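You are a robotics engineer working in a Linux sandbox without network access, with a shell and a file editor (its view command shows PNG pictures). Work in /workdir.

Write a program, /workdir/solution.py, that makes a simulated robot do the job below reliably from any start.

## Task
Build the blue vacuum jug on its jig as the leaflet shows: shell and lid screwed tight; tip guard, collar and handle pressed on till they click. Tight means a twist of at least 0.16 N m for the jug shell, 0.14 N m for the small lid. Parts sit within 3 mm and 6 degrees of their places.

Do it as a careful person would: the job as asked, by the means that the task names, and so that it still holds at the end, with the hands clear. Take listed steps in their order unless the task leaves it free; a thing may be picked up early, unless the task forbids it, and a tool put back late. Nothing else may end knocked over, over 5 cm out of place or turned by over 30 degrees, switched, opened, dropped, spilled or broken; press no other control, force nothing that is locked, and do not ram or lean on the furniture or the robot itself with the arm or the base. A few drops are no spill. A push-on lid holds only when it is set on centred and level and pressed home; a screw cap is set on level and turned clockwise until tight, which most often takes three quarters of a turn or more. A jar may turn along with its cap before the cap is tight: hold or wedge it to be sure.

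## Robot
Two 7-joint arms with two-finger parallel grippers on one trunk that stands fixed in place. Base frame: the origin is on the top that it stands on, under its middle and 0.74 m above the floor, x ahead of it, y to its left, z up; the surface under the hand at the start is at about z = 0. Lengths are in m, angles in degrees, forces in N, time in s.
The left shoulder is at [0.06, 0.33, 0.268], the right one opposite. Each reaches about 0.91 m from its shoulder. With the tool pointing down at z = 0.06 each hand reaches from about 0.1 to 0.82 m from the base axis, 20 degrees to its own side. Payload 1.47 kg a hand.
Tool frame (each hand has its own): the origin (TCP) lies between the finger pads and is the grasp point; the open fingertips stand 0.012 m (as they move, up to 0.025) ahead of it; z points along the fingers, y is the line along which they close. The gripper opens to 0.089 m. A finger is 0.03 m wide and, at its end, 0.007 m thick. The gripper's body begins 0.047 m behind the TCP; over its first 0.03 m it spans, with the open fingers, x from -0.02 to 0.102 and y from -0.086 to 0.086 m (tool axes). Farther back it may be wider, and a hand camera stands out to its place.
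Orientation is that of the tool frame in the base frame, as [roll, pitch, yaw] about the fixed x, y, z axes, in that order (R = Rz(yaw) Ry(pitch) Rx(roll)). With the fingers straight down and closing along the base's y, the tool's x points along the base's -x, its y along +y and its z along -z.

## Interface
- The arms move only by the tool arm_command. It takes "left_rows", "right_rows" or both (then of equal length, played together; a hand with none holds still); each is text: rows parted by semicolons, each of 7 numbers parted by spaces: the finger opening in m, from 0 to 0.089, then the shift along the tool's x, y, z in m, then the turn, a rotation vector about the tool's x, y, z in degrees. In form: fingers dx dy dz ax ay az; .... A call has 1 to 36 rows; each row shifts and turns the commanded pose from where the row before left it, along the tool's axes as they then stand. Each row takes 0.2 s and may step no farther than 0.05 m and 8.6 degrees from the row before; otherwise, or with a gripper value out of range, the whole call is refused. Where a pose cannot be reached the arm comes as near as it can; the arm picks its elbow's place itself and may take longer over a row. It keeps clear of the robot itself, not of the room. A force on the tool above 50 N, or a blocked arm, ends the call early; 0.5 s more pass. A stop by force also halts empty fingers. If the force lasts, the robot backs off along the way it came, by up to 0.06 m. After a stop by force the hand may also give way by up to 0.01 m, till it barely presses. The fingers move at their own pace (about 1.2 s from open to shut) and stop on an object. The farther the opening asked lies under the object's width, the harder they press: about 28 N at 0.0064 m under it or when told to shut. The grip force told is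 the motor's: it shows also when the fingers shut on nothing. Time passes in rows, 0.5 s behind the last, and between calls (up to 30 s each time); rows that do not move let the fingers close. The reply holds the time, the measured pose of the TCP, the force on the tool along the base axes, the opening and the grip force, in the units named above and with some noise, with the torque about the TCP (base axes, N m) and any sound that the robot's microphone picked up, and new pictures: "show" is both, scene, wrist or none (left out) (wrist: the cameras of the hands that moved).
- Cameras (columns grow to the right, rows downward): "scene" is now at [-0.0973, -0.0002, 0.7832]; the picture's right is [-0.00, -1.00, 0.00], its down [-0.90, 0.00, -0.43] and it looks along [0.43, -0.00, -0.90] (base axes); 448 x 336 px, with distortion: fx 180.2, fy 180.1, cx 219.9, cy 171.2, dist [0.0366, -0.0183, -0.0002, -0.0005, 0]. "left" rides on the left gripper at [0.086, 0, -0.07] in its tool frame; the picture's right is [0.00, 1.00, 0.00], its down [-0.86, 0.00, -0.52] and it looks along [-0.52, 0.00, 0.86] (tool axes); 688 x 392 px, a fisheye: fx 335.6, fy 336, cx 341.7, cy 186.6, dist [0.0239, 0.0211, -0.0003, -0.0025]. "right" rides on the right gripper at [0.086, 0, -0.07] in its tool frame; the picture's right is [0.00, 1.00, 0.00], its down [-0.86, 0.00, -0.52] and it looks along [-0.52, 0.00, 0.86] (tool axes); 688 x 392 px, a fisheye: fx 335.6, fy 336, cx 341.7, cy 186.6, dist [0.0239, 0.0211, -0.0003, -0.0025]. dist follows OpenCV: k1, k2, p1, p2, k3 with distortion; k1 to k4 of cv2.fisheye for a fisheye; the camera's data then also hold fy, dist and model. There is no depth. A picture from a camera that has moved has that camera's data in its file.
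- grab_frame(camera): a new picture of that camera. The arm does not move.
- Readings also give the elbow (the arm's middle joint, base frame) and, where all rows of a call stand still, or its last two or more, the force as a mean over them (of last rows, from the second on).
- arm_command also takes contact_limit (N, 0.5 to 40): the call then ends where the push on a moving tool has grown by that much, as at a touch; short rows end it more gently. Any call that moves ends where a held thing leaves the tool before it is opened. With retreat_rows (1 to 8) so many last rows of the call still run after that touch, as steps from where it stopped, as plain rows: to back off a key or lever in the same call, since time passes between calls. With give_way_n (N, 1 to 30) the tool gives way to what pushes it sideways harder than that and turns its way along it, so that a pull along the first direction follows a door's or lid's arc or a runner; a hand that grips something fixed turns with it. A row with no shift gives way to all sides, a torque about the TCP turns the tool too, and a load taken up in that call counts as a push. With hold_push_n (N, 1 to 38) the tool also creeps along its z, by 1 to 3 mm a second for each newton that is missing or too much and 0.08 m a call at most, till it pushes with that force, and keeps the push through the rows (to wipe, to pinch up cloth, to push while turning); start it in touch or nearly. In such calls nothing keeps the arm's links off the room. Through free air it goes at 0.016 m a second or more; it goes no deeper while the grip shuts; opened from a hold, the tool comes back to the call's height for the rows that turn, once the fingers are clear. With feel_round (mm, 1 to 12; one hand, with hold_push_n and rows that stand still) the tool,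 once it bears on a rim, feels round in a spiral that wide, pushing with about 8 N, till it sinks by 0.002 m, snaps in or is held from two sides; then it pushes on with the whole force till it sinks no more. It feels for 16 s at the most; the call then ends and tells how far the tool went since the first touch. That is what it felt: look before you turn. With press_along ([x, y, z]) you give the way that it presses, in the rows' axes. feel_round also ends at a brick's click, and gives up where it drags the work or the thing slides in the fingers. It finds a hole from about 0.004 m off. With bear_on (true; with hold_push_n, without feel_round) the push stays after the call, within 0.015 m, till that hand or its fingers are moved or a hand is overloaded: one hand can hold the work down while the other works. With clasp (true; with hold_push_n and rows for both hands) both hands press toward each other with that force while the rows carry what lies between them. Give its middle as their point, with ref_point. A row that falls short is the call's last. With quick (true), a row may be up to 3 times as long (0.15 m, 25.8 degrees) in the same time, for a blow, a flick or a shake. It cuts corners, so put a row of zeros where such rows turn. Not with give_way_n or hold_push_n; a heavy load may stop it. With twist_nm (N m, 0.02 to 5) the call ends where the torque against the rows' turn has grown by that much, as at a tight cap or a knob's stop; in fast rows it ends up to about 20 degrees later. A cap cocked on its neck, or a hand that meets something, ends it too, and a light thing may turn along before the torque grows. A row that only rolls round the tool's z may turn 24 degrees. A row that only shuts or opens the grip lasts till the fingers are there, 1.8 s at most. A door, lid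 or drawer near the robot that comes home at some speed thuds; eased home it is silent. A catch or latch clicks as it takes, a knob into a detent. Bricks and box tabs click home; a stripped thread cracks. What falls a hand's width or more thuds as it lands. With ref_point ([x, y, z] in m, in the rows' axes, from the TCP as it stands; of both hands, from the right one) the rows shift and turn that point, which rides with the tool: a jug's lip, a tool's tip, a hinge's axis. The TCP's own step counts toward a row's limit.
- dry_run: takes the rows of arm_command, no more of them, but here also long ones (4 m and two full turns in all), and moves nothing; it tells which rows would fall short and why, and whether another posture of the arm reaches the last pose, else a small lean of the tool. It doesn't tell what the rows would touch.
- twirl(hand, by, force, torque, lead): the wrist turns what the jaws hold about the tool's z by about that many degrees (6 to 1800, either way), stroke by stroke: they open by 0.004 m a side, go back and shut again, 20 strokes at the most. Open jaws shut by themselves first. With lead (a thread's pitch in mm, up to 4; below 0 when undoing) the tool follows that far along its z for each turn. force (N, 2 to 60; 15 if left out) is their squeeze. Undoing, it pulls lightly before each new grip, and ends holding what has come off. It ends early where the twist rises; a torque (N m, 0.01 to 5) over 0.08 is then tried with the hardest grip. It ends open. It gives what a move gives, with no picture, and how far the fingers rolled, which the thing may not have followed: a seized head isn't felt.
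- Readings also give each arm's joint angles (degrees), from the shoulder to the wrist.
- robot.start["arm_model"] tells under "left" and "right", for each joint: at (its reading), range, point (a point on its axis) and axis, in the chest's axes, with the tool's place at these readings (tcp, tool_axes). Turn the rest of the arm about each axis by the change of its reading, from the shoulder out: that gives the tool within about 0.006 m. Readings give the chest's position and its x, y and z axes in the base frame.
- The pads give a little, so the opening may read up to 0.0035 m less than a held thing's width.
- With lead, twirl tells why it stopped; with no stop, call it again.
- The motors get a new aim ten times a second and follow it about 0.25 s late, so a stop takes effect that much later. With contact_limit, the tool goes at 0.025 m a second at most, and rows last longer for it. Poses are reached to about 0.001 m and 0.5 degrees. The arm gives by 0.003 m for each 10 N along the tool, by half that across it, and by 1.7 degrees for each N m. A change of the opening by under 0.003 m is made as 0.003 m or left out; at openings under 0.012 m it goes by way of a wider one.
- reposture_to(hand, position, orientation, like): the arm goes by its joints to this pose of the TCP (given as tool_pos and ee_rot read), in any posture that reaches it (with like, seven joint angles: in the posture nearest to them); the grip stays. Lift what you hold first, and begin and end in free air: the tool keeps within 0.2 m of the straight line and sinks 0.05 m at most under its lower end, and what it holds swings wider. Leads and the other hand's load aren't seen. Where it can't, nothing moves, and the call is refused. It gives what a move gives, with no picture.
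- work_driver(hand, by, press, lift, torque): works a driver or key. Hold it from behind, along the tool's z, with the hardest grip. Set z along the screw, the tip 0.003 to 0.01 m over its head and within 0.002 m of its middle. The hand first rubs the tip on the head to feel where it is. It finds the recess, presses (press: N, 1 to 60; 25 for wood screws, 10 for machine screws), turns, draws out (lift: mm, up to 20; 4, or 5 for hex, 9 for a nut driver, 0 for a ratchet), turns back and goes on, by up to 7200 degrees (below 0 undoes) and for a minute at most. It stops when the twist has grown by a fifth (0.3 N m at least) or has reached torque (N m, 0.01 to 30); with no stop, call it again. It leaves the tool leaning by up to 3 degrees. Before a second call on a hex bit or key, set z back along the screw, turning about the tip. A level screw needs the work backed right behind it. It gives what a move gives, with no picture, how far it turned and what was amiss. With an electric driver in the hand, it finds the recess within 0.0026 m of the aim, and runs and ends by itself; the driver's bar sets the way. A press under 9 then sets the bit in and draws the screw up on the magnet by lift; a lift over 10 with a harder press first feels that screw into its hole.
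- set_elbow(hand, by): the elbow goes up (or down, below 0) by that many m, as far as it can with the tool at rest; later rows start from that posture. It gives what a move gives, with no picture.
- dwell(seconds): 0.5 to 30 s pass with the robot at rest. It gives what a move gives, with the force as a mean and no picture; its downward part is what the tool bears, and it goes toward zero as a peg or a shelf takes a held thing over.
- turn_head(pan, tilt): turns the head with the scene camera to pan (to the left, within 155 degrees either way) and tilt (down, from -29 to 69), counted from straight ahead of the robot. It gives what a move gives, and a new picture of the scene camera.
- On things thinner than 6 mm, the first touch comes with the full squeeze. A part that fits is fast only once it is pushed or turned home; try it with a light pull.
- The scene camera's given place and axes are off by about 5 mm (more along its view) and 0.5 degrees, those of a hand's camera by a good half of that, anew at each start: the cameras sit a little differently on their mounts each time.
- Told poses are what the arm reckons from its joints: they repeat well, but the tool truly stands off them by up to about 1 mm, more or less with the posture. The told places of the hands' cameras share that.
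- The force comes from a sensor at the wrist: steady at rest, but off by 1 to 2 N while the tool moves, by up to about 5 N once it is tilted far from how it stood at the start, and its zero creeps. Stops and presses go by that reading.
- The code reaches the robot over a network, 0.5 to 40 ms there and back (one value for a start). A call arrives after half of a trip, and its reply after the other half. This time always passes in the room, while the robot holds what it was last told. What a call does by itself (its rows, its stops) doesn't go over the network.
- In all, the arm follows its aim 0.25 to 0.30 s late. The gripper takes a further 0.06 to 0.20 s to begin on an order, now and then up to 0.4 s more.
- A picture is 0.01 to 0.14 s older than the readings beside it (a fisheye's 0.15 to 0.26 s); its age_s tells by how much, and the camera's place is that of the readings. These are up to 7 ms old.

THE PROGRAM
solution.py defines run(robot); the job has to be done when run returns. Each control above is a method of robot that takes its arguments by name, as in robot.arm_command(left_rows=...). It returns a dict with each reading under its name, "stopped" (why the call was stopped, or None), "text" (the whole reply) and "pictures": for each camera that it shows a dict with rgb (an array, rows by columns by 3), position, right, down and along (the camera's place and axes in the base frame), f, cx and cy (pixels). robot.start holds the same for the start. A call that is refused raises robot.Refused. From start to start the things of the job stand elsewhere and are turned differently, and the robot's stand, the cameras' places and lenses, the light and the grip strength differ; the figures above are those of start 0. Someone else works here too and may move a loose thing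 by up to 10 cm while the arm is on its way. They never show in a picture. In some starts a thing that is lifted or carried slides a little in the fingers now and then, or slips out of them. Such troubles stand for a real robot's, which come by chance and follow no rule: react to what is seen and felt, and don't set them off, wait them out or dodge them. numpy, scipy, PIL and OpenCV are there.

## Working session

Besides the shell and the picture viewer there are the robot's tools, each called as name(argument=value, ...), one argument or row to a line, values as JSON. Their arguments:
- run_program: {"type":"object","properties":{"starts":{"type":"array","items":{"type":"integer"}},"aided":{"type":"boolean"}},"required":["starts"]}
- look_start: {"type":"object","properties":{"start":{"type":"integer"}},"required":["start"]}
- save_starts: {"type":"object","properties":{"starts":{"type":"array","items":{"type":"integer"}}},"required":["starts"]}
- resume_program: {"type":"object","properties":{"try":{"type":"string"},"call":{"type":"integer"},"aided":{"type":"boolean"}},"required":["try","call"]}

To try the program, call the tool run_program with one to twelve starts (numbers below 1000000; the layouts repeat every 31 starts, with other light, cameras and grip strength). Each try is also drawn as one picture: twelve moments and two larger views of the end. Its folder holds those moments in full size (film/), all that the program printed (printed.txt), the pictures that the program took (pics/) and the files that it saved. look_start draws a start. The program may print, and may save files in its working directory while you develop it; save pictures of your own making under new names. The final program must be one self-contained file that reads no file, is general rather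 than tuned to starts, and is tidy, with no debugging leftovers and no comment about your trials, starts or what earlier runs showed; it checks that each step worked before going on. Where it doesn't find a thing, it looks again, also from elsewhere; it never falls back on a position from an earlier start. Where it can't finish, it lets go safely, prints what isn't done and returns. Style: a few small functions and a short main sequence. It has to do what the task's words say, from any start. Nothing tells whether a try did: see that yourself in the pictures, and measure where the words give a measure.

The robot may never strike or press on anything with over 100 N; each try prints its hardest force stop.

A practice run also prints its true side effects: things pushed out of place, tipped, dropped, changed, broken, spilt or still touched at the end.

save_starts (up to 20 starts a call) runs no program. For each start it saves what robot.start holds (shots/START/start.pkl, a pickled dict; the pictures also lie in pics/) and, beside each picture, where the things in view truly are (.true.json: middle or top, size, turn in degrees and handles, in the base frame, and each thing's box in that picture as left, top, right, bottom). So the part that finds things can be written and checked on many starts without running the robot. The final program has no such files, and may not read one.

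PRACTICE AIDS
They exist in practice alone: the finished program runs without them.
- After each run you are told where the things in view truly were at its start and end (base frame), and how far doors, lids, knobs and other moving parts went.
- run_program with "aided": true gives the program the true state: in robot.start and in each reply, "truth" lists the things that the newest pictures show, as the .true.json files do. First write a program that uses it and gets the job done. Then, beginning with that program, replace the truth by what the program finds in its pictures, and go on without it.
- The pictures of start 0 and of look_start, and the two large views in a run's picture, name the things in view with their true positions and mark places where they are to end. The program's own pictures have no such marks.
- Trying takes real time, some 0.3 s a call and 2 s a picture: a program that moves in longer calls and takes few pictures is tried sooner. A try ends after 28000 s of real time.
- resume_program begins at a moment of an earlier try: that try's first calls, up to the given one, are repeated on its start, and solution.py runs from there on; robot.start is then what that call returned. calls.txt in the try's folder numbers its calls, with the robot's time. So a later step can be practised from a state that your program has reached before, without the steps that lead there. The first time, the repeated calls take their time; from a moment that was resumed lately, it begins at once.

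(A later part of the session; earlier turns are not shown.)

```bash
cd /workdir && cat src/1_geometry.py src/2_parts.py
```

```text
import itertools
import math
import warnings
from dataclasses import dataclass, field, replace
from functools import cached_property

import cv2
import numpy as np
from scipy.interpolate import PchipInterpolator
from scipy.sparse.csgraph import dijkstra
from scipy.spatial.transform import Rotation

warnings.filterwarnings("ignore", "Gimbal lock")

MM = 0.001
UP = np.array([0.0, 0.0, 1.0])
OPEN = 0.089
BENCH = np.array([(-0.04, 0.68), (-0.72, 0.84)])


class Trouble(Exception):
    """A step did not work out; the message says what was seen or felt."""


# ---------------------------------------------------------------- geometry

def turn(axis, degrees):
    return Rotation.from_euler(axis, degrees, degrees=True).as_matrix()


def tool_down(yaw, lean=0.0):
    """Fingers down, camera toward `yaw`; with `lean` the fingers point away from the camera's side."""
    return turn("z", yaw) @ turn("y", lean) @ np.diag([1.0, -1.0, -1.0])


def heading(vector):
    return math.degrees(math.atan2(vector[1], vector[0]))


def wrap(degrees):
    return (degrees + 180.0) % 360.0 - 180.0


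def norm(vectors):
    vectors = np.asarray(vectors, float)
    return np.sqrt(np.einsum("...i,...i", vectors, vectors))


@dataclass
class Pose:
    p: np.ndarray = (0, 0, 0)
    R: np.ndarray = field(default_factory=lambda: np.eye(3))

    def __post_init__(self):
        self.p = np.array(self.p, float)

    def __matmul__(self, other):
        return Pose(self.p + self.R @ other.p, self.R @ other.R)

    def inverse(self):
        return Pose(-self.R.T @ self.p, self.R.T)

    def apply(self, points):
        return np.asarray(points) @ self.R.T + self.p

    def shifted(self, by):
        return Pose(self.p + by, self.R)

    def backed(self, by):
        return self.shifted(-by * self.R[:, 2])

    def spun(self, degrees, about):
        """Turned about the vertical through the point `about`."""
        spin = turn("z", degrees)
        return Pose(about + spin @ (self.p - about), spin @ self.R)

    @property
    def yaw(self):
        return heading(self.R[:, 0])

    @property
    def angle(self):
        return math.degrees(Rotation.from_matrix(self.R).magnitude())

    @property
    def tilt(self):
        return math.degrees(math.acos(np.clip(self.R[2, 2], -1, 1)))


def cylinder(pose, radius, low, high):
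    """Distance function of a cylinder along the z axis of `pose`."""
    def distance(points):
        local = (points - pose.p) @ pose.R
        side = np.hypot(local[..., 0], local[..., 1]) - radius
        end = np.maximum(low - local[..., 2], local[..., 2] - high)
        return np.where((side > 0) & (end > 0), np.hypot(side, end), np.maximum(side, end))
    return distance


def polyhedron(pose, faces):
    """Distance function of the solid behind faces given as (normal x, y, z, offset)."""
    faces = np.array(faces, float)
    return lambda points: ((points - pose.p) @ pose.R @ faces[:, :3].T - faces[:, 3]).max(-1)


def nudged(pose, by):
    """The pose shifted (m) and turned (degrees) about its own origin, along and about the outer axes."""
    return Pose(pose.p + by[:3], Rotation.from_rotvec(by[3:], degrees=True).as_matrix() @ pose.R)


def circle(radius, height, count):
    angles = np.arange(count) * 2 * math.pi / count
    return np.column_stack([radius * np.cos(angles), radius * np.sin(angles), np.full(count, height)])


class Shape:
    """A body turned from a section of (radius, height) corners, with blocks added, and the edges that it shows:
    round rims (radius, height) and lines through points. All are given in mm."""

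    CELL, MARGIN = 0.25 * MM, 0.09

    def __init__(self, section=(), rims=(), blocks=(), lines=()):
        self.section = np.array(section, float).reshape(-1, 2) * MM
        self.blocks = np.array(blocks, float).reshape(-1, 3, 2) * MM
        strokes = [(np.array(a) * MM, np.array(b) * MM) for line in lines for a, b in zip(line, line[1:])]
        self.marks = [(a + t * (b - a), (b - a) / norm(b - a)) for a, b in strokes for t in self.steps(a, b)]
        self.marks += [(p * MM, np.cross(UP, p) / r) for r, z in rims for p in circle(r, z, int(12 + 2 * r))]
        self.hulls = [np.array(list(itertools.product(*block))) for block in self.blocks]
        self.hulls += [np.array([p for p, _ in self.marks])] if self.marks else []
        self.radius = max([*self.section[:, 0], *norm(np.vstack(self.hulls)[:, :2])])
        self.height = np.vstack(self.hulls)[:, 2].max()
        if len(self.section):
            self.hulls.append(np.vstack([circle(r, z, 24) for r, z in self.section]))
            cells = np.round((self.section + [0, self.MARGIN]) / self.CELL).astype(np.int32)
            solid = cv2.fillPoly(np.zeros((cells.max(0) + int(self.MARGIN / self.CELL))[::-1], np.uint8), [cells], 1)
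            outer, inner = (cv2.distanceTransform(m, cv2.DIST_L2, cv2.DIST_MASK_PRECISE) for m in (1 - solid, solid))
            self.table = (outer - inner) * self.CELL

    @staticmethod
    def steps(a, b):
        count = int(np.clip(norm(b - a) / 0.0025, 1, 30))
        return (np.arange(count) + 0.5) / count

    def distance(self, points):
        """Signed distance of points given in the body's own frame."""
        least = np.full(points.shape[:-1], np.inf)
        if len(self.section):
            cell = np.stack([points[..., 2] + self.MARGIN, norm(points[..., :2])], -1) / self.CELL
            inside = np.clip(cell + 0.5, 0, np.array(self.table.shape) - 1).astype(int)
            least = self.table[inside[..., 0], inside[..., 1]] + np.maximum(0, norm(cell - inside) - 1) * self.CELL
        for block in self.blocks:
            beyond = np.maximum(block[:, 0] - points, points - block[:, 1])
            least = np.minimum(least, norm(np.maximum(beyond, 0)) + np.minimum(beyond.max(-1), 0))
        return least

    def at(self, pose):
        return lambda points: self.distance((points - pose.p) @ pose.R)

    def edges(self, eye):
        """Points and directions of the edges and of the outline as seen from `eye` (own frame)."""
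        found = list(self.marks)
        for (r, z), side in zip(self.section, np.roll(self.section, -1, 0) - self.section):
            for t in self.steps(0, side) if side[1] > 0.3 * norm(side) and r > 0 else []:
                radius, height = r + t * side[0], z + t * side[1]
                cosine = (radius + side[0] / side[1] * (eye[2] - height)) / max(norm(eye[:2]), 1e-6)
                for sign in (-1, 1) if abs(cosine) < 1 else ():
                    angle = math.atan2(eye[1], eye[0]) + sign * math.acos(cosine)
                    out = np.array([math.cos(angle), math.sin(angle), 0])
                    found.append((radius * out + height * UP, (side[0] * out + side[1] * UP) / norm(side)))
        return np.array(found).transpose(1, 0, 2)


def hidden(points, eye, solids):
    """Which points have one of the solids between them and the eye."""
    blocked, lengths = np.zeros(len(points), bool), norm(eye - points)
    for solid in solids:
        rays, along = np.arange(len(points)), np.full(len(points), 1.2 * MM)
        while len(rays):
            gaps = solid(points[rays] + (eye - points[rays]) * (along / lengths[rays])[:, None])
            blocked[rays[gaps < -0.5 * MM]] = True
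            along = along + np.maximum(gaps, 0.3 * MM + 0.02 * along)
            going = ~blocked[rays] & (along < lengths[rays] - 0.02)
            rays, along = rays[going], along[going]
    return blocked


# ---------------------------------------------------------------- the things on the bench

def smooth(*corners):
    """A rounded run of a section through the given (radius, height) corners."""
    radii, heights = np.array(corners, float).T
    steps = np.linspace(heights[0], heights[-1], int((heights[-1] - heights[0]) / 2))
    return list(zip(PchipInterpolator(heights, radii)(steps), steps))


def tube(inner, outer, height):
    section = [(inner, 0), (outer, 0), (outer, height), (inner, height)]
    return Shape(section, rims=section[1:])


def oblong(x0, x1, half, z):
    return [(x1, -half, z), (x0, -half, z), (x0, half, z), (x1, half, z), (x1, -half, z)]


def lying(height, tilt):
    return Pose([0, 0, height * MM], turn("y", tilt))


@dataclass(eq=False)
class Thing:
    """What a thing looks like. A tint is the log colour from above less the bench's, as brightness, blue and green;
    `sheen` widens it. `tumbled` lists other ways to rest than upright, each with its tint. `plain` is the least share
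    of its edges that a picture of it shows."""
    name: str
    shape: Shape
    tint: tuple
    sheen: float = 1.0
    tumbled: tuple = ()
    headings: range = range(1)
    plain: float = 0.55

    def middle(self, pose):
        return pose.apply(self.shape.height / 2 * UP)

    def least(self, pose):
        return self.plain * (0.73 if pose.tilt > 45 else 1)

    def solid(self, pose):
        if self is LEAFLET:
            return polyhedron(pose, [(-0.866, 0, 0.5, 0.004), (1, 0, 0, 0.2), (0, 1, 0, 0.217), (0, -1, 0, 0.217),
                                     (0, 0, 1, 0.27)])
        return self.shape.at(pose)


ANY_WAY, NEARLY = range(0, 360, 5), range(-9, 10, 3)
LEAFLET = Thing("leaflet", Shape(
    lines=[[(153, -210, 265), (0, -210, 0), (0, 210, 0), (153, 210, 265)]]), (0.3, 0.2, 0.03), sheen=2,
    headings=range(-12, 13, 4))
JIG = Thing("jig", Shape(
    blocks=[[(-60, 60), (-60, 60), (0, 12)], [(-12, 12), (-82, 82), (0, 3)]],
    lines=[oblong(-60, 60, 60, 12)] + [[(y, x, z) for x, y, z in oblong(s * 82.3, s * 62, 12, 3)[:4]]
                                       for s in (-1, 1)]),
    (0.62, 0.39, 0.02), headings=range(-40, 41, 5))
CUP = Thing("cup", Shape(
    [(7, 0), (40.7, 0), (40.7, 33), (36.5, 33), (36.5, 12), (7, 12)],
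    rims=[(40.7, 0), (40.7, 33), (36.5, 33)]), (-0.57, 0.44, 0), sheen=2, plain=0.5)
STAND = Thing("handle stand", Shape(
    blocks=[[(-37, 37), (-20, 20), (0, 4)], [(9.5, 23.4), (-7.8, 7.8), (0, 103)]],
    lines=[oblong(-36.8, 36.8, 20, 4)] + [[(x, y, 10), (x, y, 103)] for x in (9.5, 23.4) for y in (-7.8, 7.8)]),
    (-0.38, 0.36, -0.01), sheen=1.5, headings=ANY_WAY)
CAP = Thing("base cap", Shape(
    [(0, 0), (44, 0), (44, 12), (39.5, 12), (39.5, 20), (37.2, 20), (37.2, 10), (0, 10)],
    rims=[(44, 12), (39.5, 20.1), (37.2, 20.1), (37.2, 10.3)]), (0.29, 0.47, -0.05))
GUARD = Thing("tip guard", tube(4.8, 7.45, 11.1), (-0.36, -0.39, -0.28), sheen=3, plain=0.3)
CUSHION = Thing("cushion", tube(7.9, 18.1, 11.7), (-0.49, 0.35, -0.01))
LINER = Thing("liner", Shape(
    [(0, 0), (3.5, 0), (3.5, 8), *smooth((29, 8), (33.5, 12), (34.8, 20), (34.8, 68), (31.8, 86), (26.2, 100),
                                         (19.2, 111)), (19.2, 135.8), (15.3, 135.8), (15.3, 100), (0, 100)],
    rims=[(19.2, 135.8), (15.3, 135.8)]),
    (-0.45, 0.54, -0.11), sheen=1.5,
    tumbled=((lying(35.5, 92), (0.12, 0.41, -0.04)), (lying(26.5, 75.2), (0.12, 0.41, -0.04))))
GASKET = Thing("gasket", tube(14.6, 22.2, 11), (0.07, 0.22, 0))
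SHELL = Thing("shell", Shape(
    [(42, 0), *smooth((44, 0), (44.2, 30), (43.4, 60), (41.2, 85), (36.8, 104), (30.3, 120.7)),
     (25.2, 120.7), (25.2, 136.4), (22.5, 136.4), (22.5, 117), (33, 104), (40, 60)],
    rims=[(44, 0), (30.3, 120.7), (25.2, 136.4), (22.5, 136.4)]),
    (-0.31, 0.77, 0.02), sheen=2, tumbled=((lying(47.7, 93.6), (0.52, 0.69, 0.04)),))
RING = Thing("trim ring", Shape(
    [(26.3, 0), (31, 0), (31, 4.3), (26.3, 4.3)], rims=[(26.3, 4.3), (31, 4.3)]), (0.14, 0.07, -0.01))
COLLAR = Thing("collar", Shape(
    [(26, 0), (30.6, 0), (29.7, 8), (29.7, 35), (22.5, 35), (22.5, 14), (15.5, 14), (15.5, 11), (26, 11)],
    rims=[(30.6, 0.2), (29.7, 35), (22.5, 35)],
    blocks=[[(-44, -28), (-7.8, 7.8), (12, 25)], [(20, 38), (-7, 7), (27, 36)]],
    lines=[[(25.4, -15.5, 35), (43.9, 0, 35.6), (25.4, 15.5, 35)], oblong(-44, -30, 7.9, 25.1)[:4],
           oblong(-40.7, -32.5, 4.1, 25.1)]), (-0.14, 0.38, -0.05), headings=ANY_WAY)
HANDLE = Thing("handle", Shape(
    blocks=[[(-16, 27), (-6.5, 6.5), (104, 114)], [(-26, -19), (-6.5, 6.5), (15, 106)],
            [(16, 23.5), (-4, 4), (94, 104)]],
    lines=[[(27.3, y, 110.8), (-7.8, y, 110.8), (-19.5, y, 105.9), (-24.4, y, 94.2), (-24.4, y, 16)]
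           for y in (-7.45, 7.45)] + [[(x, -6, z), (x, 6, z)] for x, z in ((27.3, 114.1), (-26.3, 16))]),
    (-0.38, 0.36, -0.01), headings=ANY_WAY)
STRAINER = Thing("strainer", Shape(
    [(0, 0), (13, 0), (14, 40), (21.2, 40), (21.2, 42), (12.5, 42), (12, 2), (0, 2)],
    rims=[(13, 0), (21.2, 42), (12.5, 42)]), (-0.3, -0.4, 0.17), sheen=4)
LID = Thing("lid", Shape(
    [(0, 0), (21, 0), (21, 13), (30.1, 13), (30.1, 25), (0, 25)], rims=[(30.1, 14.5), (30.1, 25.1)],
    blocks=[[(-44, 3), (-7, 7), (25, 27)], [(-44, -30), (-7, 7), (27, 31)]],
    lines=[[(-40, -7, 31.3), (3.7, -7, 27), (3.7, 7, 27), (-40, 7, 31.3)], [(-44.3, -3, 31.3), (-44.3, 3, 31.3)]]),
    (0.67, 0.57, 0.02), headings=ANY_WAY)
```

```bash
cd /workdir && cat src/3_vision.py
```

```text
# ---------------------------------------------------------------- seeing

TINT_AXES = np.array([[1 / 3, -1, -0.5], [1 / 3, 0, 1], [1 / 3, 1, -0.5]])


def sample(image, pixels):
    if not pixels.size:
        return np.zeros(pixels.shape[:-1] + image.shape[2:])
    grid = pixels.astype(np.float32).reshape(-1, pixels.shape[-2], 2)
    return cv2.remap(image, grid, None, cv2.INTER_LINEAR).reshape(pixels.shape[:-1] + image.shape[2:])


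def square(reach, step):
    """Level shifts that fill a square."""
    steps = np.arange(-math.ceil(reach / step), math.ceil(reach / step) + 1) * step
    return np.array(list(itertools.product(steps, steps, [0])))


def bench_grid(spans, level, cell):
    x, y = (np.arange(low, high, cell) for low, high in spans)
    return np.stack(np.broadcast_arrays(x[:, None], y, level), -1)


def edge_field(tone, floor):
    """Per pixel: the edge's direction as a doubled-angle vector of length 0 to 1, and its contrast."""
    smooth = cv2.GaussianBlur(tone, (0, 0), 0.7)
    gx, gy = cv2.Sobel(smooth, -1, 1, 0) / 8, cv2.Sobel(smooth, -1, 0, 1) / 8
    power = (gx * gx + gy * gy).sum(2)
    scale = power + max(floor ** 2, 6 * np.median(power[power > 0]))
    return np.dstack([(gx * gx - gy * gy).sum(2) / scale, 2 * (gx * gy).sum(2) / scale, np.sqrt(power)])


def adjust(misfit, count):
    """Robust least squares for `count` unknowns, each in units of its expected spread around zero."""
    x = np.zeros(count)
    for scale in (20, 5, 2, 1, 0.5, 0.5, 0.5):
        errors = misfit(x)
        J = np.array([misfit(x + 0.01 * step) - errors for step in np.eye(count)]) / 0.01
        weighted = J / (1 + (errors / scale) ** 2)
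        x -= np.linalg.solve(weighted @ J.T + np.eye(count), weighted @ errors + x)
    return x


class View:
    """A hand camera's picture, with the camera's pose and the solids that are in its way."""

    def __init__(self, picture, mount, blinds):
        axes = np.array([picture[name] for name in ("right", "down", "along")]).T
        self.told = Pose(picture["position"], Rotation.from_matrix(axes).as_matrix())
        self.pose, self.blinds = self.told @ mount, blinds
        self.focal, self.middle = np.array([picture["f"], picture["fy"]]), np.array([picture["cx"], picture["cy"]])
        self.lens = [*picture["dist"][::-1], 1]
        self.tone = np.log(picture["rgb"].astype(np.float32) + 15)
        self.field = edge_field(self.tone, 0.025)
        self.free = np.pad(np.ones(np.array(self.tone.shape[:2]) - 8, np.float32), 4)

    def project(self, points, camera=None):
        local = (points - (camera or self.pose).p) @ (camera or self.pose).R
        off = norm(local[..., :2]) + 1e-9
        angle = np.arctan2(off, local[..., 2])
        return local[..., :2] * (angle * np.polyval(self.lens, angle ** 2) / off)[..., None] * self.focal + self.middle

    def covers(self, pixels):
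        return sample(self.free, pixels) > 0.5

    def claim(self, shape, pose):
        """Leave the pixels of a known thing out of all later searches."""
        for hull in shape.hulls:
            corners = cv2.convexHull(np.clip(self.project(pose.apply(hull)), -1e4, 1e4).round().astype(np.int32))
            cv2.fillConvexPoly(self.free, corners, 0)
            cv2.polylines(self.free, [corners], True, 0, 2)

    def trace(self, points, directions):
        """The pixels of edge points, and the edges' normals in the picture."""
        pixels = self.project(points)
        along = self.project(points + MM * directions) - pixels
        return pixels, along[..., ::-1] * [1, -1] / norm(along)[..., None]

    def outline(self, shape, pose):
        """Points and directions of the shape's edges that this picture should show, and what share of all they are."""
        points, directions = shape.edges(pose.inverse().apply(self.pose.p))
        points, directions = pose.apply(points), directions @ pose.R.T
        facing = ~hidden(points, self.pose.p, [shape.at(pose)])
        shown = facing & self.covers(self.project(points)) & ~hidden(points, self.pose.p, self.blinds)
        return points[shown], directions[shown], shown.sum() / max(facing.sum(), 1)

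    def evidence(self, pixels, normals):
        """How clearly an edge with the given normal runs through each pixel (-1 to 1), and its contrast."""
        field_here = sample(self.field, pixels)
        nx, ny = normals[..., 0], normals[..., 1]
        return field_here[..., 0] * (nx * nx - ny * ny) + field_here[..., 1] * 2 * nx * ny, field_here[..., 2]

    def match(self, pixels, normals, reach):
        """For each pixel, how far along its normal the nearest edge lies (nan beyond `reach`)."""
        offsets = np.arange(-reach - 0.5, reach + 0.6, 0.5)
        clear, contrast = self.evidence(pixels[:, None] + offsets[:, None] * normals[:, None], normals[:, None])
        before, here, after = contrast[:, :-2], contrast[:, 1:-1], contrast[:, 2:]
        peak = (here > before) & (here >= after) & (clear[:, 1:-1] > 0.3)
        exact = offsets[1:-1] + 0.25 * (before - after) / np.minimum(before - 2 * here + after, -1e-9)
        nearest = np.where(peak, abs(exact), np.inf).argmin(1)
        return np.where(peak.any(1), exact[np.arange(len(pixels)), nearest], np.nan)

    def misfit(self, shape, pose, reach):
        """A function that tells how far the edges seen lie from the shape's, for another pose of it or the camera."""
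        points, directions, _ = self.outline(shape, pose)
        pixels, normals = self.trace(points, directions)
        seen = pixels + self.match(pixels, normals, reach)[:, None] * normals
        points, normals, seen = (a[np.isfinite(seen[:, 0])] for a in (pose.inverse().apply(points), normals, seen))
        return lambda other, camera=None: ((self.project(other.apply(points), camera) - seen) * normals).sum(1)

    def agreement(self, shape, pose, sight=0.25):
        """The share of the shape's edges that the picture shows in place; nan if under `sight` of them are in view."""
        points, directions, shown = self.outline(shape, pose)
        return (abs(self.match(*self.trace(points, directions), 1.5)) < 1).mean() if shown > sight else math.nan

    def slide(self, shape, poses, shifts):
        """The one of the poses, moved by the one of the shifts, that lays the shape's edges best on the picture's."""
        best, found = -math.inf, poses[0]
        for pose in poses:
            points, directions, _ = self.outline(shape, pose)
            if len(points):
                scores = self.evidence(*self.trace(points + shifts[:, None], directions))[0].mean(1)
                if scores.max() > best:
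                    best, found = scores.max(), pose.shifted(shifts[scores.argmax()])
        return found

    def fit(self, shape, pose, play, frame=None):
        """Fit the pose to the nearest edges; `play` is how far it may shift along and turn about the frame's axes."""
        frame = frame or Pose(pose.p)
        local = frame.inverse() @ pose

        def moved(x):
            return frame @ nudged(Pose([0, 0, 0]), play * x) @ local

        for reach in (3, 2, 1.5):
            misfit = self.misfit(shape, pose, reach)
            pose = moved(adjust(lambda x: misfit(moved(x)), 6))
        return pose

    def locate(self, thing, pose, reach, spins=None):
        """The pose of a thing at rest within `reach` of the given one and turned from it by about one of the spins."""
        spins = spins or (NEARLY if pose.tilt > 30 else thing.headings)
        pixel = norm(thing.middle(pose) - self.pose.p) / self.focal[0]
        pose = self.slide(thing.shape, [pose], square(reach, pixel))
        pose = self.slide(thing.shape, [pose.spun(s, thing.middle(pose)) for s in spins], square(5 * pixel, pixel))
        return self.fit(thing.shape, pose, np.array([3 * MM, 3 * MM, 0.3 * MM, 0, 0, 3 * (len(spins) > 1)]))

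    def plan(self, level, cell):
        """The picture laid onto the level plane at that height: cell centres, log colours and what is in sight."""
        coarse = bench_grid(BENCH, level, 0.012)
        shown = self.covers(self.project(coarse))
        shown[shown] = ~hidden(coarse[shown], self.pose.p, self.blinds)
        covered = np.vstack([coarse[shown], self.pose.p])[:, :2]
        places = bench_grid(np.array([covered.min(0) - 0.012, covered.max(0) + 0.012]).T, level, cell)
        pixels = self.project(places)
        clear = self.covers(pixels) & (sample(np.float32(shown), (places[..., 1::-1] - BENCH[::-1, 0]) / 0.012) > 0)
        blur = 0.4 * cell * self.focal[0] / (self.pose.p[2] - level)
        return places, sample(cv2.GaussianBlur(self.tone, (0, 0), blur), pixels), clear

    @cached_property
    def bench_tone(self):
        _, tones, clear = self.plan(0, 0.01)
        return np.median(tones[clear], 0)

    def guesses(self, thing, rest, tint):
        """(score, pose) for the places where the thing, resting that way, matches the picture in outline and tint."""
        eye = rest.inverse().apply(3 * UP)
        points, directions = thing.shape.edges(eye)
        shown = ~hidden(points, eye, [thing.shape.distance]) & (abs(directions @ rest.R[2]) < 0.7)
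        points, directions = rest.apply(points[shown]), directions[shown] @ rest.R.T
        level = np.percentile(points[:, 2], 70 - rest.tilt / 3)
        near = abs(points[:, 2] - level) < 0.012 + rest.tilt / 5000
        middle = (points[near].min(0) + points[near].max(0)) / 2 * [1, 1, 0] * (rest.tilt > 0)
        points, directions = points[near] - middle, directions[near]
        size = np.median(norm(points[:, :2]))
        headings = ANY_WAY[::2] if rest.tilt else [0] if len(thing.shape.section) else thing.headings
        cell = max(0.0015, size / (12 if len(headings) > 1 else 20))
        places, tones, clear = self.plan(level, cell)
        edges = cv2.split(edge_field(tones, 0.04) * clear[..., None])
        half = int(norm(points[:, :2]).max() / cell) + 2
        spins, maps = [turn("z", degrees) for degrees in headings], []
        for spin in spins:
            dx, dy = spin[:2] @ directions.T
            kernels = np.zeros((2 * half + 1, 2 * half + 1, 2), np.float32)
            np.add.at(kernels, tuple(np.round(spin[:2] @ points.T / cell).astype(int) + half),
                      np.column_stack([dx * dx - dy * dy, -2 * dx * dy]) / len(points))
            maps.append(sum(cv2.filter2D(edges[k], -1, kernels[..., k]) for k in (0, 1)))
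        tints = (cv2.GaussianBlur(tones, (0, 0), 0.5 * size / cell) - self.bench_tone) @ TINT_AXES
        unlike = np.maximum(0, abs(tints - tint) - np.array([0.3, 0.06, 0.03]) * thing.sheen) @ [0.5, 2, 4]
        scores, found = np.max(maps, 0) - unlike, []
        for _ in range(3):
            best = np.unravel_index(scores.argmax(), scores.shape)
            spin = spins[np.argmax([m[best] for m in maps])]
            found.append((scores[best], Pose(places[best] * [1, 1, 0] - spin @ middle, spin) @ rest))
            scores[norm(places - places[best]) < 0.025] = -1
        return found


class Sighting:
    """Stands in for a shape, with just the edges that one picture showed of it, and just where it showed them."""

    def __init__(self, view, shape, pose):
        points, directions, _ = view.outline(shape, pose)
        pixels, normals = view.trace(points, directions)
        across = np.cross(points - view.pose.p, directions) / 100
        share = view.match(pixels, normals, 3) / ((view.project(points + across) - pixels) * normals).sum(1)
        points = pose.inverse().apply(points + share[:, None] * across)
        self.seen = np.array([points, directions @ pose.R])[:, np.isfinite(share)]

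    def edges(self, eye):
        return self.seen

    def at(self, pose):
        return lambda points: np.ones(len(points))


def confirm(thing, pose, views):
    """How well the views, two at least, agree on a thing near that pose, and its pose in the best of them."""
    poses = [view.locate(thing, pose, 0.010) for view in views]
    shares = np.array([view.agreement(thing.shape, seen) for view, seen in zip(views, poses)])
    weights = np.isfinite(shares) / norm([view.pose.p - pose.p for view in views]) ** 3
    if np.count_nonzero(weights) < 2:
        return 0, pose
    return np.nansum(shares * weights) / weights.sum(), poses[np.nanargmax(shares * weights)]


def find(thing, views, hints=()):
    """The pose of a thing on the bench if the views agree on it, else None. `hints` are poses worth a try."""
    guesses = [(score, pose, view) for view in views for rest, tint in ((Pose([0, 0, 0]), thing.tint), *thing.tumbled)
               for score, pose in view.guesses(thing, rest, tint) if score > 0.35]
    guesses = sorted(guesses, key=lambda guess: -guess[0])[:8] + [(0.6, h, view) for h in hints for view in views]
    best, found = 0, None
    DEBUG.clear()
    for score, pose, view in guesses:
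        if score / 2 + 1 < best or (found and norm(pose.p - found.p) < 0.008):
            continue
        pose = view.locate(thing, pose, 0.004 + thing.shape.radius / 6)
        if view.agreement(thing.shape, pose) > 0.8 * thing.least(pose):
            share, pose = confirm(thing, pose, views)
            DEBUG.append((score, share, pose, view))
            if share > thing.least(pose) and score / 2 + share > best:
                best, found = score / 2 + share, pose
    return found
DEBUG=[]


def calibrate(views, jig):
    """The camera's offset on its mount and the jig's pose, from one hand's views of the jig."""
    def state(x):
        return (nudged(Pose([0, 0, 0]), x[:6] * [3 * MM, 3 * MM, 5 * MM, 0.3, 0.3, 0.3]),
                nudged(jig, x[6:] * [5 * MM, 5 * MM, 0.5 * MM, 0.1, 0.1, 1]))

    def errors(x):
        mount, pose = state(x)
        return np.concatenate([misfit(pose, view.told @ mount) for misfit, view in zip(misfits, views)])

    loose = np.array([3 * MM, 3 * MM, 6 * MM, 0.5, 0.5, 1])
    misfits = [view.misfit(JIG.shape, view.fit(JIG.shape, view.locate(JIG, jig, 0.014, range(-3, 4)), loose), 1.5) for view in views]
    for reach in (3, 2, 1.5):
        mount, pose = state(adjust(errors, 12))
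        for view in views:
            view.pose = view.told @ mount
        misfits = [view.misfit(JIG.shape, pose, reach) for view in views]
    if not np.nanmedian([view.agreement(JIG.shape, pose) for view in views]) > 0.4:
        raise Trouble("the pictures of the jig do not agree with each other")
    return mount, Pose(pose.p * [1, 1, 0], turn("z", pose.yaw))
```

```bash
cd /workdir && cat src/4_arms.py
```

```text
# ---------------------------------------------------------------- arms

CAMERA = Pose([0.086, 0, -0.07], turn("y", -31) @ turn("z", 90))
COLUMN = Shape([(0, 0), (68, 0), (80, 35), (80, 100), (62, 135), (62, 320), (0, 320)], rims=[(62, 320)])
PADS = 18
LONGEST_LEG = np.array([50, 50, 50, 50, 30, 30, 70])
BENDING = 0.25 * MM
POSTURES = np.array([[-0.7 * swing, -10, swing, 130, 0, 55, 0] for swing in (0, -30, 30, -60, 60)], float)


def finger_reach(opening):
    """How far the fingertips stand ahead of the TCP; the jaws swing on 55 mm links."""
    return math.sqrt(0.055 ** 2 - (opening / 2 - 0.009) ** 2) - 0.030


def hand_balls(opening):
    """Balls (x, y, z, radius; tool frame) that cover the hand, those of the pads first."""
    tip, half = finger_reach(opening), opening / 2
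    balls = [(x, s * (half + r), tip - back, r) for s in (-1, 1) for x in (-0.011, 0, 0.011)
             for back, r in ((0.004, 0.004), (0.016, 0.006), (0.030, 0.007))]
    for s in (-1, 1):
        balls += [(0, s * (half + 0.014), tip - 0.047, 0.014), (0, s * (half + 0.030), tip - 0.070, 0.013)]
        balls += [(x, s * 0.042, -0.059, 0.013) for x in (-0.015, 0.015)]
        balls += [(0, s * 0.022, z, 0.034) for z in (-0.080, -0.120)]
    balls += [(-0.04, 0, -0.098, 0.026), (0.055, 0, -0.105, 0.015), (0.088, 0, -0.080, 0.024)]
    balls += [(0, 0, z, 0.046) for z in (-0.170, -0.215, -0.255)]
    return np.array(balls)


def hand_shape(opening):
    """The fingers and the hand's body, as far as they stand in the camera's way."""
    tip, half = finger_reach(opening) / MM, opening / 2 / MM
    finger = [(16, half + 0.5, half + 9, tip - 45, tip + 1), (13, half + 4, half + 18, tip - 60, tip - 7),
              (17, max(half - 14, 0), half + 42, -75, tip - 42), (36, 0, 57, -150, -45)]
    return Shape(blocks=[[(-x, x), sorted((s * inner, s * outer)), (back, front)]
                         for x, inner, outer, back, front in finger for s in (-1, 1)])


@dataclass
class Load:
    """A part in the hand, how it is held, its pose in the tool frame, and how far it may swing (radians)."""
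    part: Thing
    hold: "Hold"
    pose: Pose
    sighting: Sighting = None
    swing: float = 0.0

    @property
    def balls(self):
        points = np.vstack(self.part.shape.hulls)
        points = self.pose.apply(points[np.linspace(0, len(points) - 1, 60).astype(int)])
        return np.column_stack([points, 2 * MM + self.swing * norm(points)])


class Chain:
    """Kinematics of one arm, for many postures at a time (joint angles in degrees)."""

    def __init__(self, model, chest):
        self.zero, self.range = np.array(model["at"]), np.array(model["range"])
        self.points = np.array(model["point"] + [model["tcp"]]) + chest
        self.axes = np.array(model["axis"]) / norm(model["axis"])[:, None]
        self.tool = np.array(model["tool_axes"]).T

    def forward(self, q):
        """Tool places and axes, and the joints' places and axes."""
        R, p = np.tile(np.eye(3), (len(q), 1, 1)), np.tile(self.points[0], (len(q), 1))
        places, axes = [], []
        for i, angle in enumerate(np.radians(q - self.zero).T[..., None, None]):
            places.append(p)
            axes.append(R @ self.axes[i])
            cross = np.cross(np.eye(3), self.axes[i])
            R = R @ (np.eye(3) + np.sin(angle) * cross + (1 - np.cos(angle)) * (cross @ cross))
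            p = p + R @ (self.points[i + 1] - self.points[i])
        return p, R @ self.tool, np.stack(places, 1), np.stack(axes, 1)

    def solve(self, poses, seeds, steps=25):
        """Postures near the seeds that reach the poses, and which of them do. Joint 3 stays as seeded."""
        goal_p, goal_R = np.array([g.p for g in poses]), np.array([g.R for g in poses])
        q = np.array(seeds, float)
        for _ in range(steps):
            p, R, places, axes = self.forward(q)
            error = np.hstack([goal_p - p, 0.3 * Rotation.from_matrix(goal_R @ R.transpose(0, 2, 1)).as_rotvec()])
            J = np.concatenate([np.cross(axes, p[:, None] - places), 0.3 * axes], 2)
            J[:, 2] = 0
            step = (J @ np.linalg.solve(J.transpose(0, 2, 1) @ J + 1e-4 * np.eye(6), error[..., None]))[..., 0]
            q += np.degrees(step) * np.minimum(1, 0.6 / (abs(step).max(1, keepdims=True) + 1e-9))
            q[:, ::2] = wrap(q[:, ::2])
        return q, (norm(error) < 0.5 * MM) & (self.slack(q) > 1)

    def slack(self, q):
        return np.minimum(q - self.range[:, 0], self.range[:, 1] - q).min(1)

    def balls(self, q, hand):
        """Centres of balls that cover hand, wrist, forearm, elbow and upper arm, and their radii."""
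        p, R, places, axes = self.forward(q)
        shoulder, elbow, wrist = places[:, 1], places[:, 3], places[:, 4]
        along = np.sign(((elbow - wrist) * axes[:, 4]).sum(1, keepdims=True)) * axes[:, 4]
        links = [wrist + k * along for k in (0, 0.08, 0.16, 0.24)]
        links += [elbow + k * axes[:, 3] for k in (-0.07, 0, 0.07)]
        links += [shoulder + k * (places[:, 2] - shoulder) for k in (0.65, 0.35)]
        centres = np.concatenate([p[:, None] + hand[:, :3] @ R.transpose(0, 2, 1), np.stack(links, 1)], 1)
        return centres, np.append(hand[:, 3], [0.062] * len(links))


class Arm:
    """One arm: its readings, its camera, straight moves of the tool and planned moves by the joints."""

    def __init__(self, cell, side):
        self.cell, self.side = cell, side
        self.chain = Chain(cell.robot.start["arm_model"][side], cell.robot.start["chest position"])
        self.shoulder = self.chain.points[0]
        self.outward = 1 if side == "left" else -1
        self.opening = OPEN
        self.aimed = self.pose
        self.mount = Pose()
        self.load = None
        self.refused = np.full((1, 7), 999.0)

    def reading(self, name):
        return self.cell.readings[f"{self.side}_{name}"]

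    @property
    def pose(self):
        return Pose(self.reading("tool_pos"), turn("xyz", self.reading("ee_rot")))

    @property
    def joints(self):
        return np.array(self.reading("joint angles"))

    @property
    def wound(self):
        """How far the wrist is turned clockwise from the middle of its range."""
        return -self.outward * self.joints[6]

    @property
    def width(self):
        return self.reading("grip_width")

    @property
    def force(self):
        return np.array(self.reading("force"))

    @property
    def load_pose(self):
        return self.pose @ self.load.pose

    def follow(self, poses, **options):
        """Lead the tool through the poses, one row for each. Rows count from the commanded pose, `aimed`."""
        steps = [a.inverse() @ b for a, b in zip([self.aimed, *poses], poses)]
        rows = [(self.opening, *step.p, *Rotation.from_matrix(step.R).as_rotvec(degrees=True)) for step in steps]
        text = "; ".join(" ".join(f"{value:.6f}" for value in row) for row in rows)
        reply = self.cell.call("arm_command", **{f"{self.side}_rows": text}, **options)
        way, self.aimed = poses[-1].p - self.aimed.p, poses[-1]
        if "on the row's line" in reply["text"]:
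            self.aimed = self.aimed.shifted(way * (way @ (self.pose.p - self.aimed.p)) / max(way @ way, 1e-12))
        elif "hold_push_n" in options and not reply["stopped"]:
            self.aimed = Pose(self.pose.p, self.aimed.R)
        elif reply["stopped"] or norm(self.pose.p - self.aimed.p) > 0.005 + MM * norm(self.force):
            self.aimed = self.pose
            why = reply["stopped"] or "it fell short"
            if "twist_nm" not in options or "left the tool" in why or "its limit" in why:
                self.halt(why)
        return reply

    def halt(self, why):
        """The arm runs on a little after a stop, and further rows count from where it comes to rest."""
        self.cell.call("dwell", seconds=0.5)
        self.aimed = self.pose
        raise Trouble(f"the {self.side} hand did not get there ({why})")

    def wait(self, rows=1, **options):
        return self.follow([self.aimed] * rows, **options)

    def fingers(self, opening):
        self.opening = float(np.clip(opening, 0, OPEN))
        self.wait(2)

    def move(self, goal, step=0.02, **options):
        """Move the tool along a straight line; tells whether a touch ended the move."""
        now = self.aimed
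        by = np.append(goal.p - now.p, Rotation.from_matrix(goal.R @ now.R.T).as_rotvec(degrees=True))
        count = int(np.clip(math.ceil(max(norm(by[:3]) / step, norm(by[3:]) / 6)), 1, 36))
        return bool(self.follow([nudged(now, by * (k + 1) / count) for k in range(count)], **options)["stopped"])

    def rise(self, height, step=0.02, **options):
        return self.move(self.aimed.shifted(height * UP), step, **options)

    def ease(self):
        """Take back a push that was held through a call."""
        self.wait(8, hold_push_n=1, give_way_n=1)

    def press(self, force, done):
        """Bear down step by step, up to that force or till `done(how far the tool has sunk)`, then ease off.
        The arm bends outward under the push, so its aim is led inward against that."""
        start, slack = self.pose.p, self.force
        inward = (self.shoulder - start) * [1, 1, 0] / norm((self.shoulder - start)[:2])
        while (self.force - slack)[2] < force and not done(start[2] - self.pose.p[2]):
            aside = (start - self.pose.p + BENDING * (self.force - slack)) * [0.7, 0.7, 0]
            depth = np.clip((force - (self.force - slack)[2]) * BENDING, MM, 2 * MM)
            self.move(self.aimed.shifted(aside + depth * (0.4 * inward - UP)))
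        self.move(Pose([*start[:2], self.pose.p[2] + 0.5 * MM], self.aimed.R), step=0.003)

    def twist(self, about, degrees, rate=6, **options):
        """Turn the tool clockwise about the vertical through a point; tells whether a torque ended the turn."""
        count = math.ceil(abs(degrees) / rate)
        poses = [self.aimed.spun(-degrees * (k + 1) / count, about) for k in range(count)]
        return bool(self.follow(poses, **options)["stopped"])

    def settle(self, goal, point=(0, 0, 0)):
        """Move to the goal, and correct what the arm's sag and coarse steps leave over at a point of the tool frame."""
        self.move(goal)
        miss = goal.apply(point) - self.pose.apply(point)
        if abs(miss).max() > 0.65 * MM:
            self.move(goal.shifted(miss.round(3) * (abs(miss) > 0.65 * MM)))

    def grasp(self, load, pose):
        """Shut the fingers on a part that lies at `pose`; they centre it between them."""
        self.fingers(load.hold.width - load.hold.squeeze)
        beside = self.pose.inverse().apply((pose @ load.pose.inverse()).p) * [1, 0, 1]
        self.load = Load(load.part, load.hold, load.pose.shifted(beside))
        self.check_grip()

    def holds(self):
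        """Whether the fingers stand and press as they should on the part that they took."""
        if not self.load:
            return False
        if self.reading("gripper_force") < 1:
            self.wait(3)
        hold = self.load.hold
        return -min(0.0035, 0.8 * hold.squeeze) < self.width - hold.width < 0.003 and self.reading("gripper_force") > 1

    def check_grip(self):
        if not self.holds():
            raise Trouble(f"the fingers stand at {self.width / MM:.1f} mm, not at {self.load.hold.width / MM:.1f}")

    def release(self):
        opening, self.load = self.load.hold.width + 0.009, None
        self.fingers(opening)

    def withdraw(self):
        """Draw the hand back along its fingers, or upward where there is no room behind it."""
        goals = [self.aimed.backed(back).shifted(up * UP) for back, up in ((0.057, 0), (0.04, 0.04), (0, 0.057))]
        q, good = self.chain.solve(goals, [self.joints] * 3)
        goal = goals[np.argmax(np.minimum(self.room(q, self.cell.solids([self.cell.in_work])), 0.002) + good)]
        self.move(self.aimed.shifted(0.2 * (goal.p - self.aimed.p)), step=0.004)
        self.move(goal)

    def look(self, blinds=()):
        picture = self.wait(show="wrist")["pictures"][self.side]
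        return View(picture, self.mount, [hand_shape(self.width).at(self.pose), *blinds])

    def room(self, q, solids, opening=None, load=None):
        """For each posture, the least gap to the solids, the bench and the robot itself."""
        hand = hand_balls(self.width if opening is None else opening)
        bare = len(hand)
        hand = np.vstack([hand, (load or self.load).balls]) if load or self.load else hand
        centres, radii = self.chain.balls(q, hand)
        gaps = np.min([solid(centres) for solid in solids], 0) - radii
        above = (centres[..., 2] - radii)[:, :bare]
        above[:, :PADS] += np.where(above[:, :PADS] > -2 * MM, 1, 0)
        column = COLUMN.distance(centres[:, :len(hand) + 2] - self.shoulder * [1, 1, 0]) - radii[:len(hand) + 2]
        other = self.cell.other(self)
        others, other_radii = other.chain.balls(other.joints[None], hand_balls(OPEN)[PADS:])
        between = (norm(centres[:, PADS:, None] - others[0]) - radii[PADS:, None] - other_radii).min((1, 2))
        beside = (cylinder(Pose(other.shoulder), 0.085, -0.3, 0.05)(centres) - radii).min(1)
        return np.min([gaps.min(1), above.min(1), column.min(1), between - 0.03, beside - 0.01], 0)

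    def allowed(self, q):
        """Which postures are neither folded far back nor like one that the robot has refused."""
        return (q[:, 1] > -60) & (abs(q[:, None, :6] - self.refused[:, :6]).max(2).min(1) > 5)

    def options(self, ways, solids, opening=None, load=None):
        """Rank the postures in which the arm can go each way (a list of tool poses) without a touch.

        Returns (cost, index of the way, posture at its first pose), the cheapest first."""
        index = np.repeat(np.arange(len(ways)), len(POSTURES))
        wrists = np.array([way[0].p - 0.25 * way[0].R[:, 2] for way in ways])[index] - self.shoulder
        q = np.tile(POSTURES, (len(ways), 1))
        q[:, 0] -= self.outward * np.degrees(np.arctan2(wrists[:, 1], wrists[:, 0]))
        cost, first = abs(q[:, 2]) / 60, None
        for k in range(len(ways[0])):
            before = q
            q, good = self.chain.solve([ways[i][k] for i in index], q, steps=12 if k else 35)
            gap = self.room(q, solids, opening, load)
            good &= (gap > 0.002) & self.allowed(q) & ((k == 0) | (abs(q - before).max(1) < 70))
            cost = cost + (np.maximum(0, 1 - gap / 0.025) ** 2 * 8 + np.maximum(0, 1 - self.chain.slack(q) / 25) * 2
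                           + np.maximum(0, 1 - q[:, 3] / 60) * 4 + np.maximum(0, -45 - q[:, 1]) / 5 + abs(q[:, 6]) / 200)
            first = (first if k else q)[good]
            q, cost, index = q[good], cost[good], index[good]
            if not len(q):
                return []
        return [(cost[i], index[i], first[i]) for i in np.argsort(cost)]

    def route(self, goal, solids):
        """The postures, from the present one on, of a clear way to the posture `goal`; empty if there is none."""
        ends, solids = np.array([self.joints, goal]), [*solids, lambda points: points[..., 2]]
        shifts = [(x, y, z) for z in (0.05, 0.12, 0.22)
                  for x, y in ((0, 0), (0.07, 0), (-0.07, 0), (0, 0.07), (0, -0.07))]
        poses = [Pose(p + by, R) for p, R in zip(*self.chain.forward(ends)[:2]) for by in shifts]
        vias, good = self.chain.solve(poses, np.repeat(ends, len(shifts), 0), steps=15)
        rests = [[pan, lift - 25, 0, 115 - lift, 0, 65 + 2 * lift, ends[:, 6].mean()]
                 for pan in (0, 30, 60) for lift in (-5, 10)]
        nodes = np.vstack([ends, vias[good], rests])
        load = self.load and replace(self.load, swing=0.2)
        gaps = self.room(nodes, solids, load=load)
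        usable = (gaps > 0.015) & self.allowed(nodes) | (np.arange(len(nodes)) < 2)
        nodes, gaps = nodes[usable], np.minimum(0.02, gaps[usable] - 0.003)
        lengths = norm((nodes[:, None] - nodes) * [1, 1, 1, 1, 0.4, 0.6, 0.2]) + 25
        clear = set()
        while True:
            total, before = dijkstra(lengths, indices=0, return_predecessors=True)
            if total[1] > 1e4:
                return []
            path = [1]
            while path[0]:
                path.insert(0, before[path[0]])
            for a, b in set(zip(path, path[1:])) - clear:
                t = np.linspace(0, 1, 5 + int(abs(nodes[a] - nodes[b]).max() / 2))
                along = np.clip(np.minimum(t, 1 - t) * lengths[a, b] / 60 - 0.3, 0, 1)
                wanted = along * 0.02 + (1 - along) * np.where(t < 0.5, gaps[a], gaps[b])
                if (self.room(nodes[a] + np.outer(t, nodes[b] - nodes[a]), solids, load=load) >= wanted).all():
                    clear.add((a, b))
                else:
                    lengths[a, b] = 1e5
            if clear.issuperset(zip(path, path[1:])):
                return list(nodes[path])

    def travel(self, goal, solids):
        """Go by the joints to the posture `goal`, in legs too short to stray far; tells whether it got there."""
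        path = self.route(goal, solids)
        legs = [np.linspace(a, b, 2 + int(abs((b - a) / LONGEST_LEG).max()))[1:] for a, b in zip(path, path[1:])]
        for q in itertools.chain(*legs):
            pose = Pose(*(part[0] for part in self.chain.forward(q[None])[:2]))
            try:
                reply = self.cell.call("reposture_to", hand=self.side, position=pose.p.tolist(), like=q.tolist(),
                                       orientation=Rotation.from_matrix(pose.R).as_euler("xyz", degrees=True).tolist())
            except self.cell.robot.Refused:
                self.refused = np.vstack([self.refused, q])
                return False
            self.aimed = pose
            if reply["stopped"]:
                self.halt(reply["stopped"])
        return bool(path)

    def go(self, ways, skip=()):
        """Go to the first pose of the best of the ways that can be reached; returns that way, or None."""
        for _, index, q in self.options(ways, self.cell.solids(skip))[:8]:
            if self.travel(q, self.cell.solids()):
                return ways[index]
        return None
```

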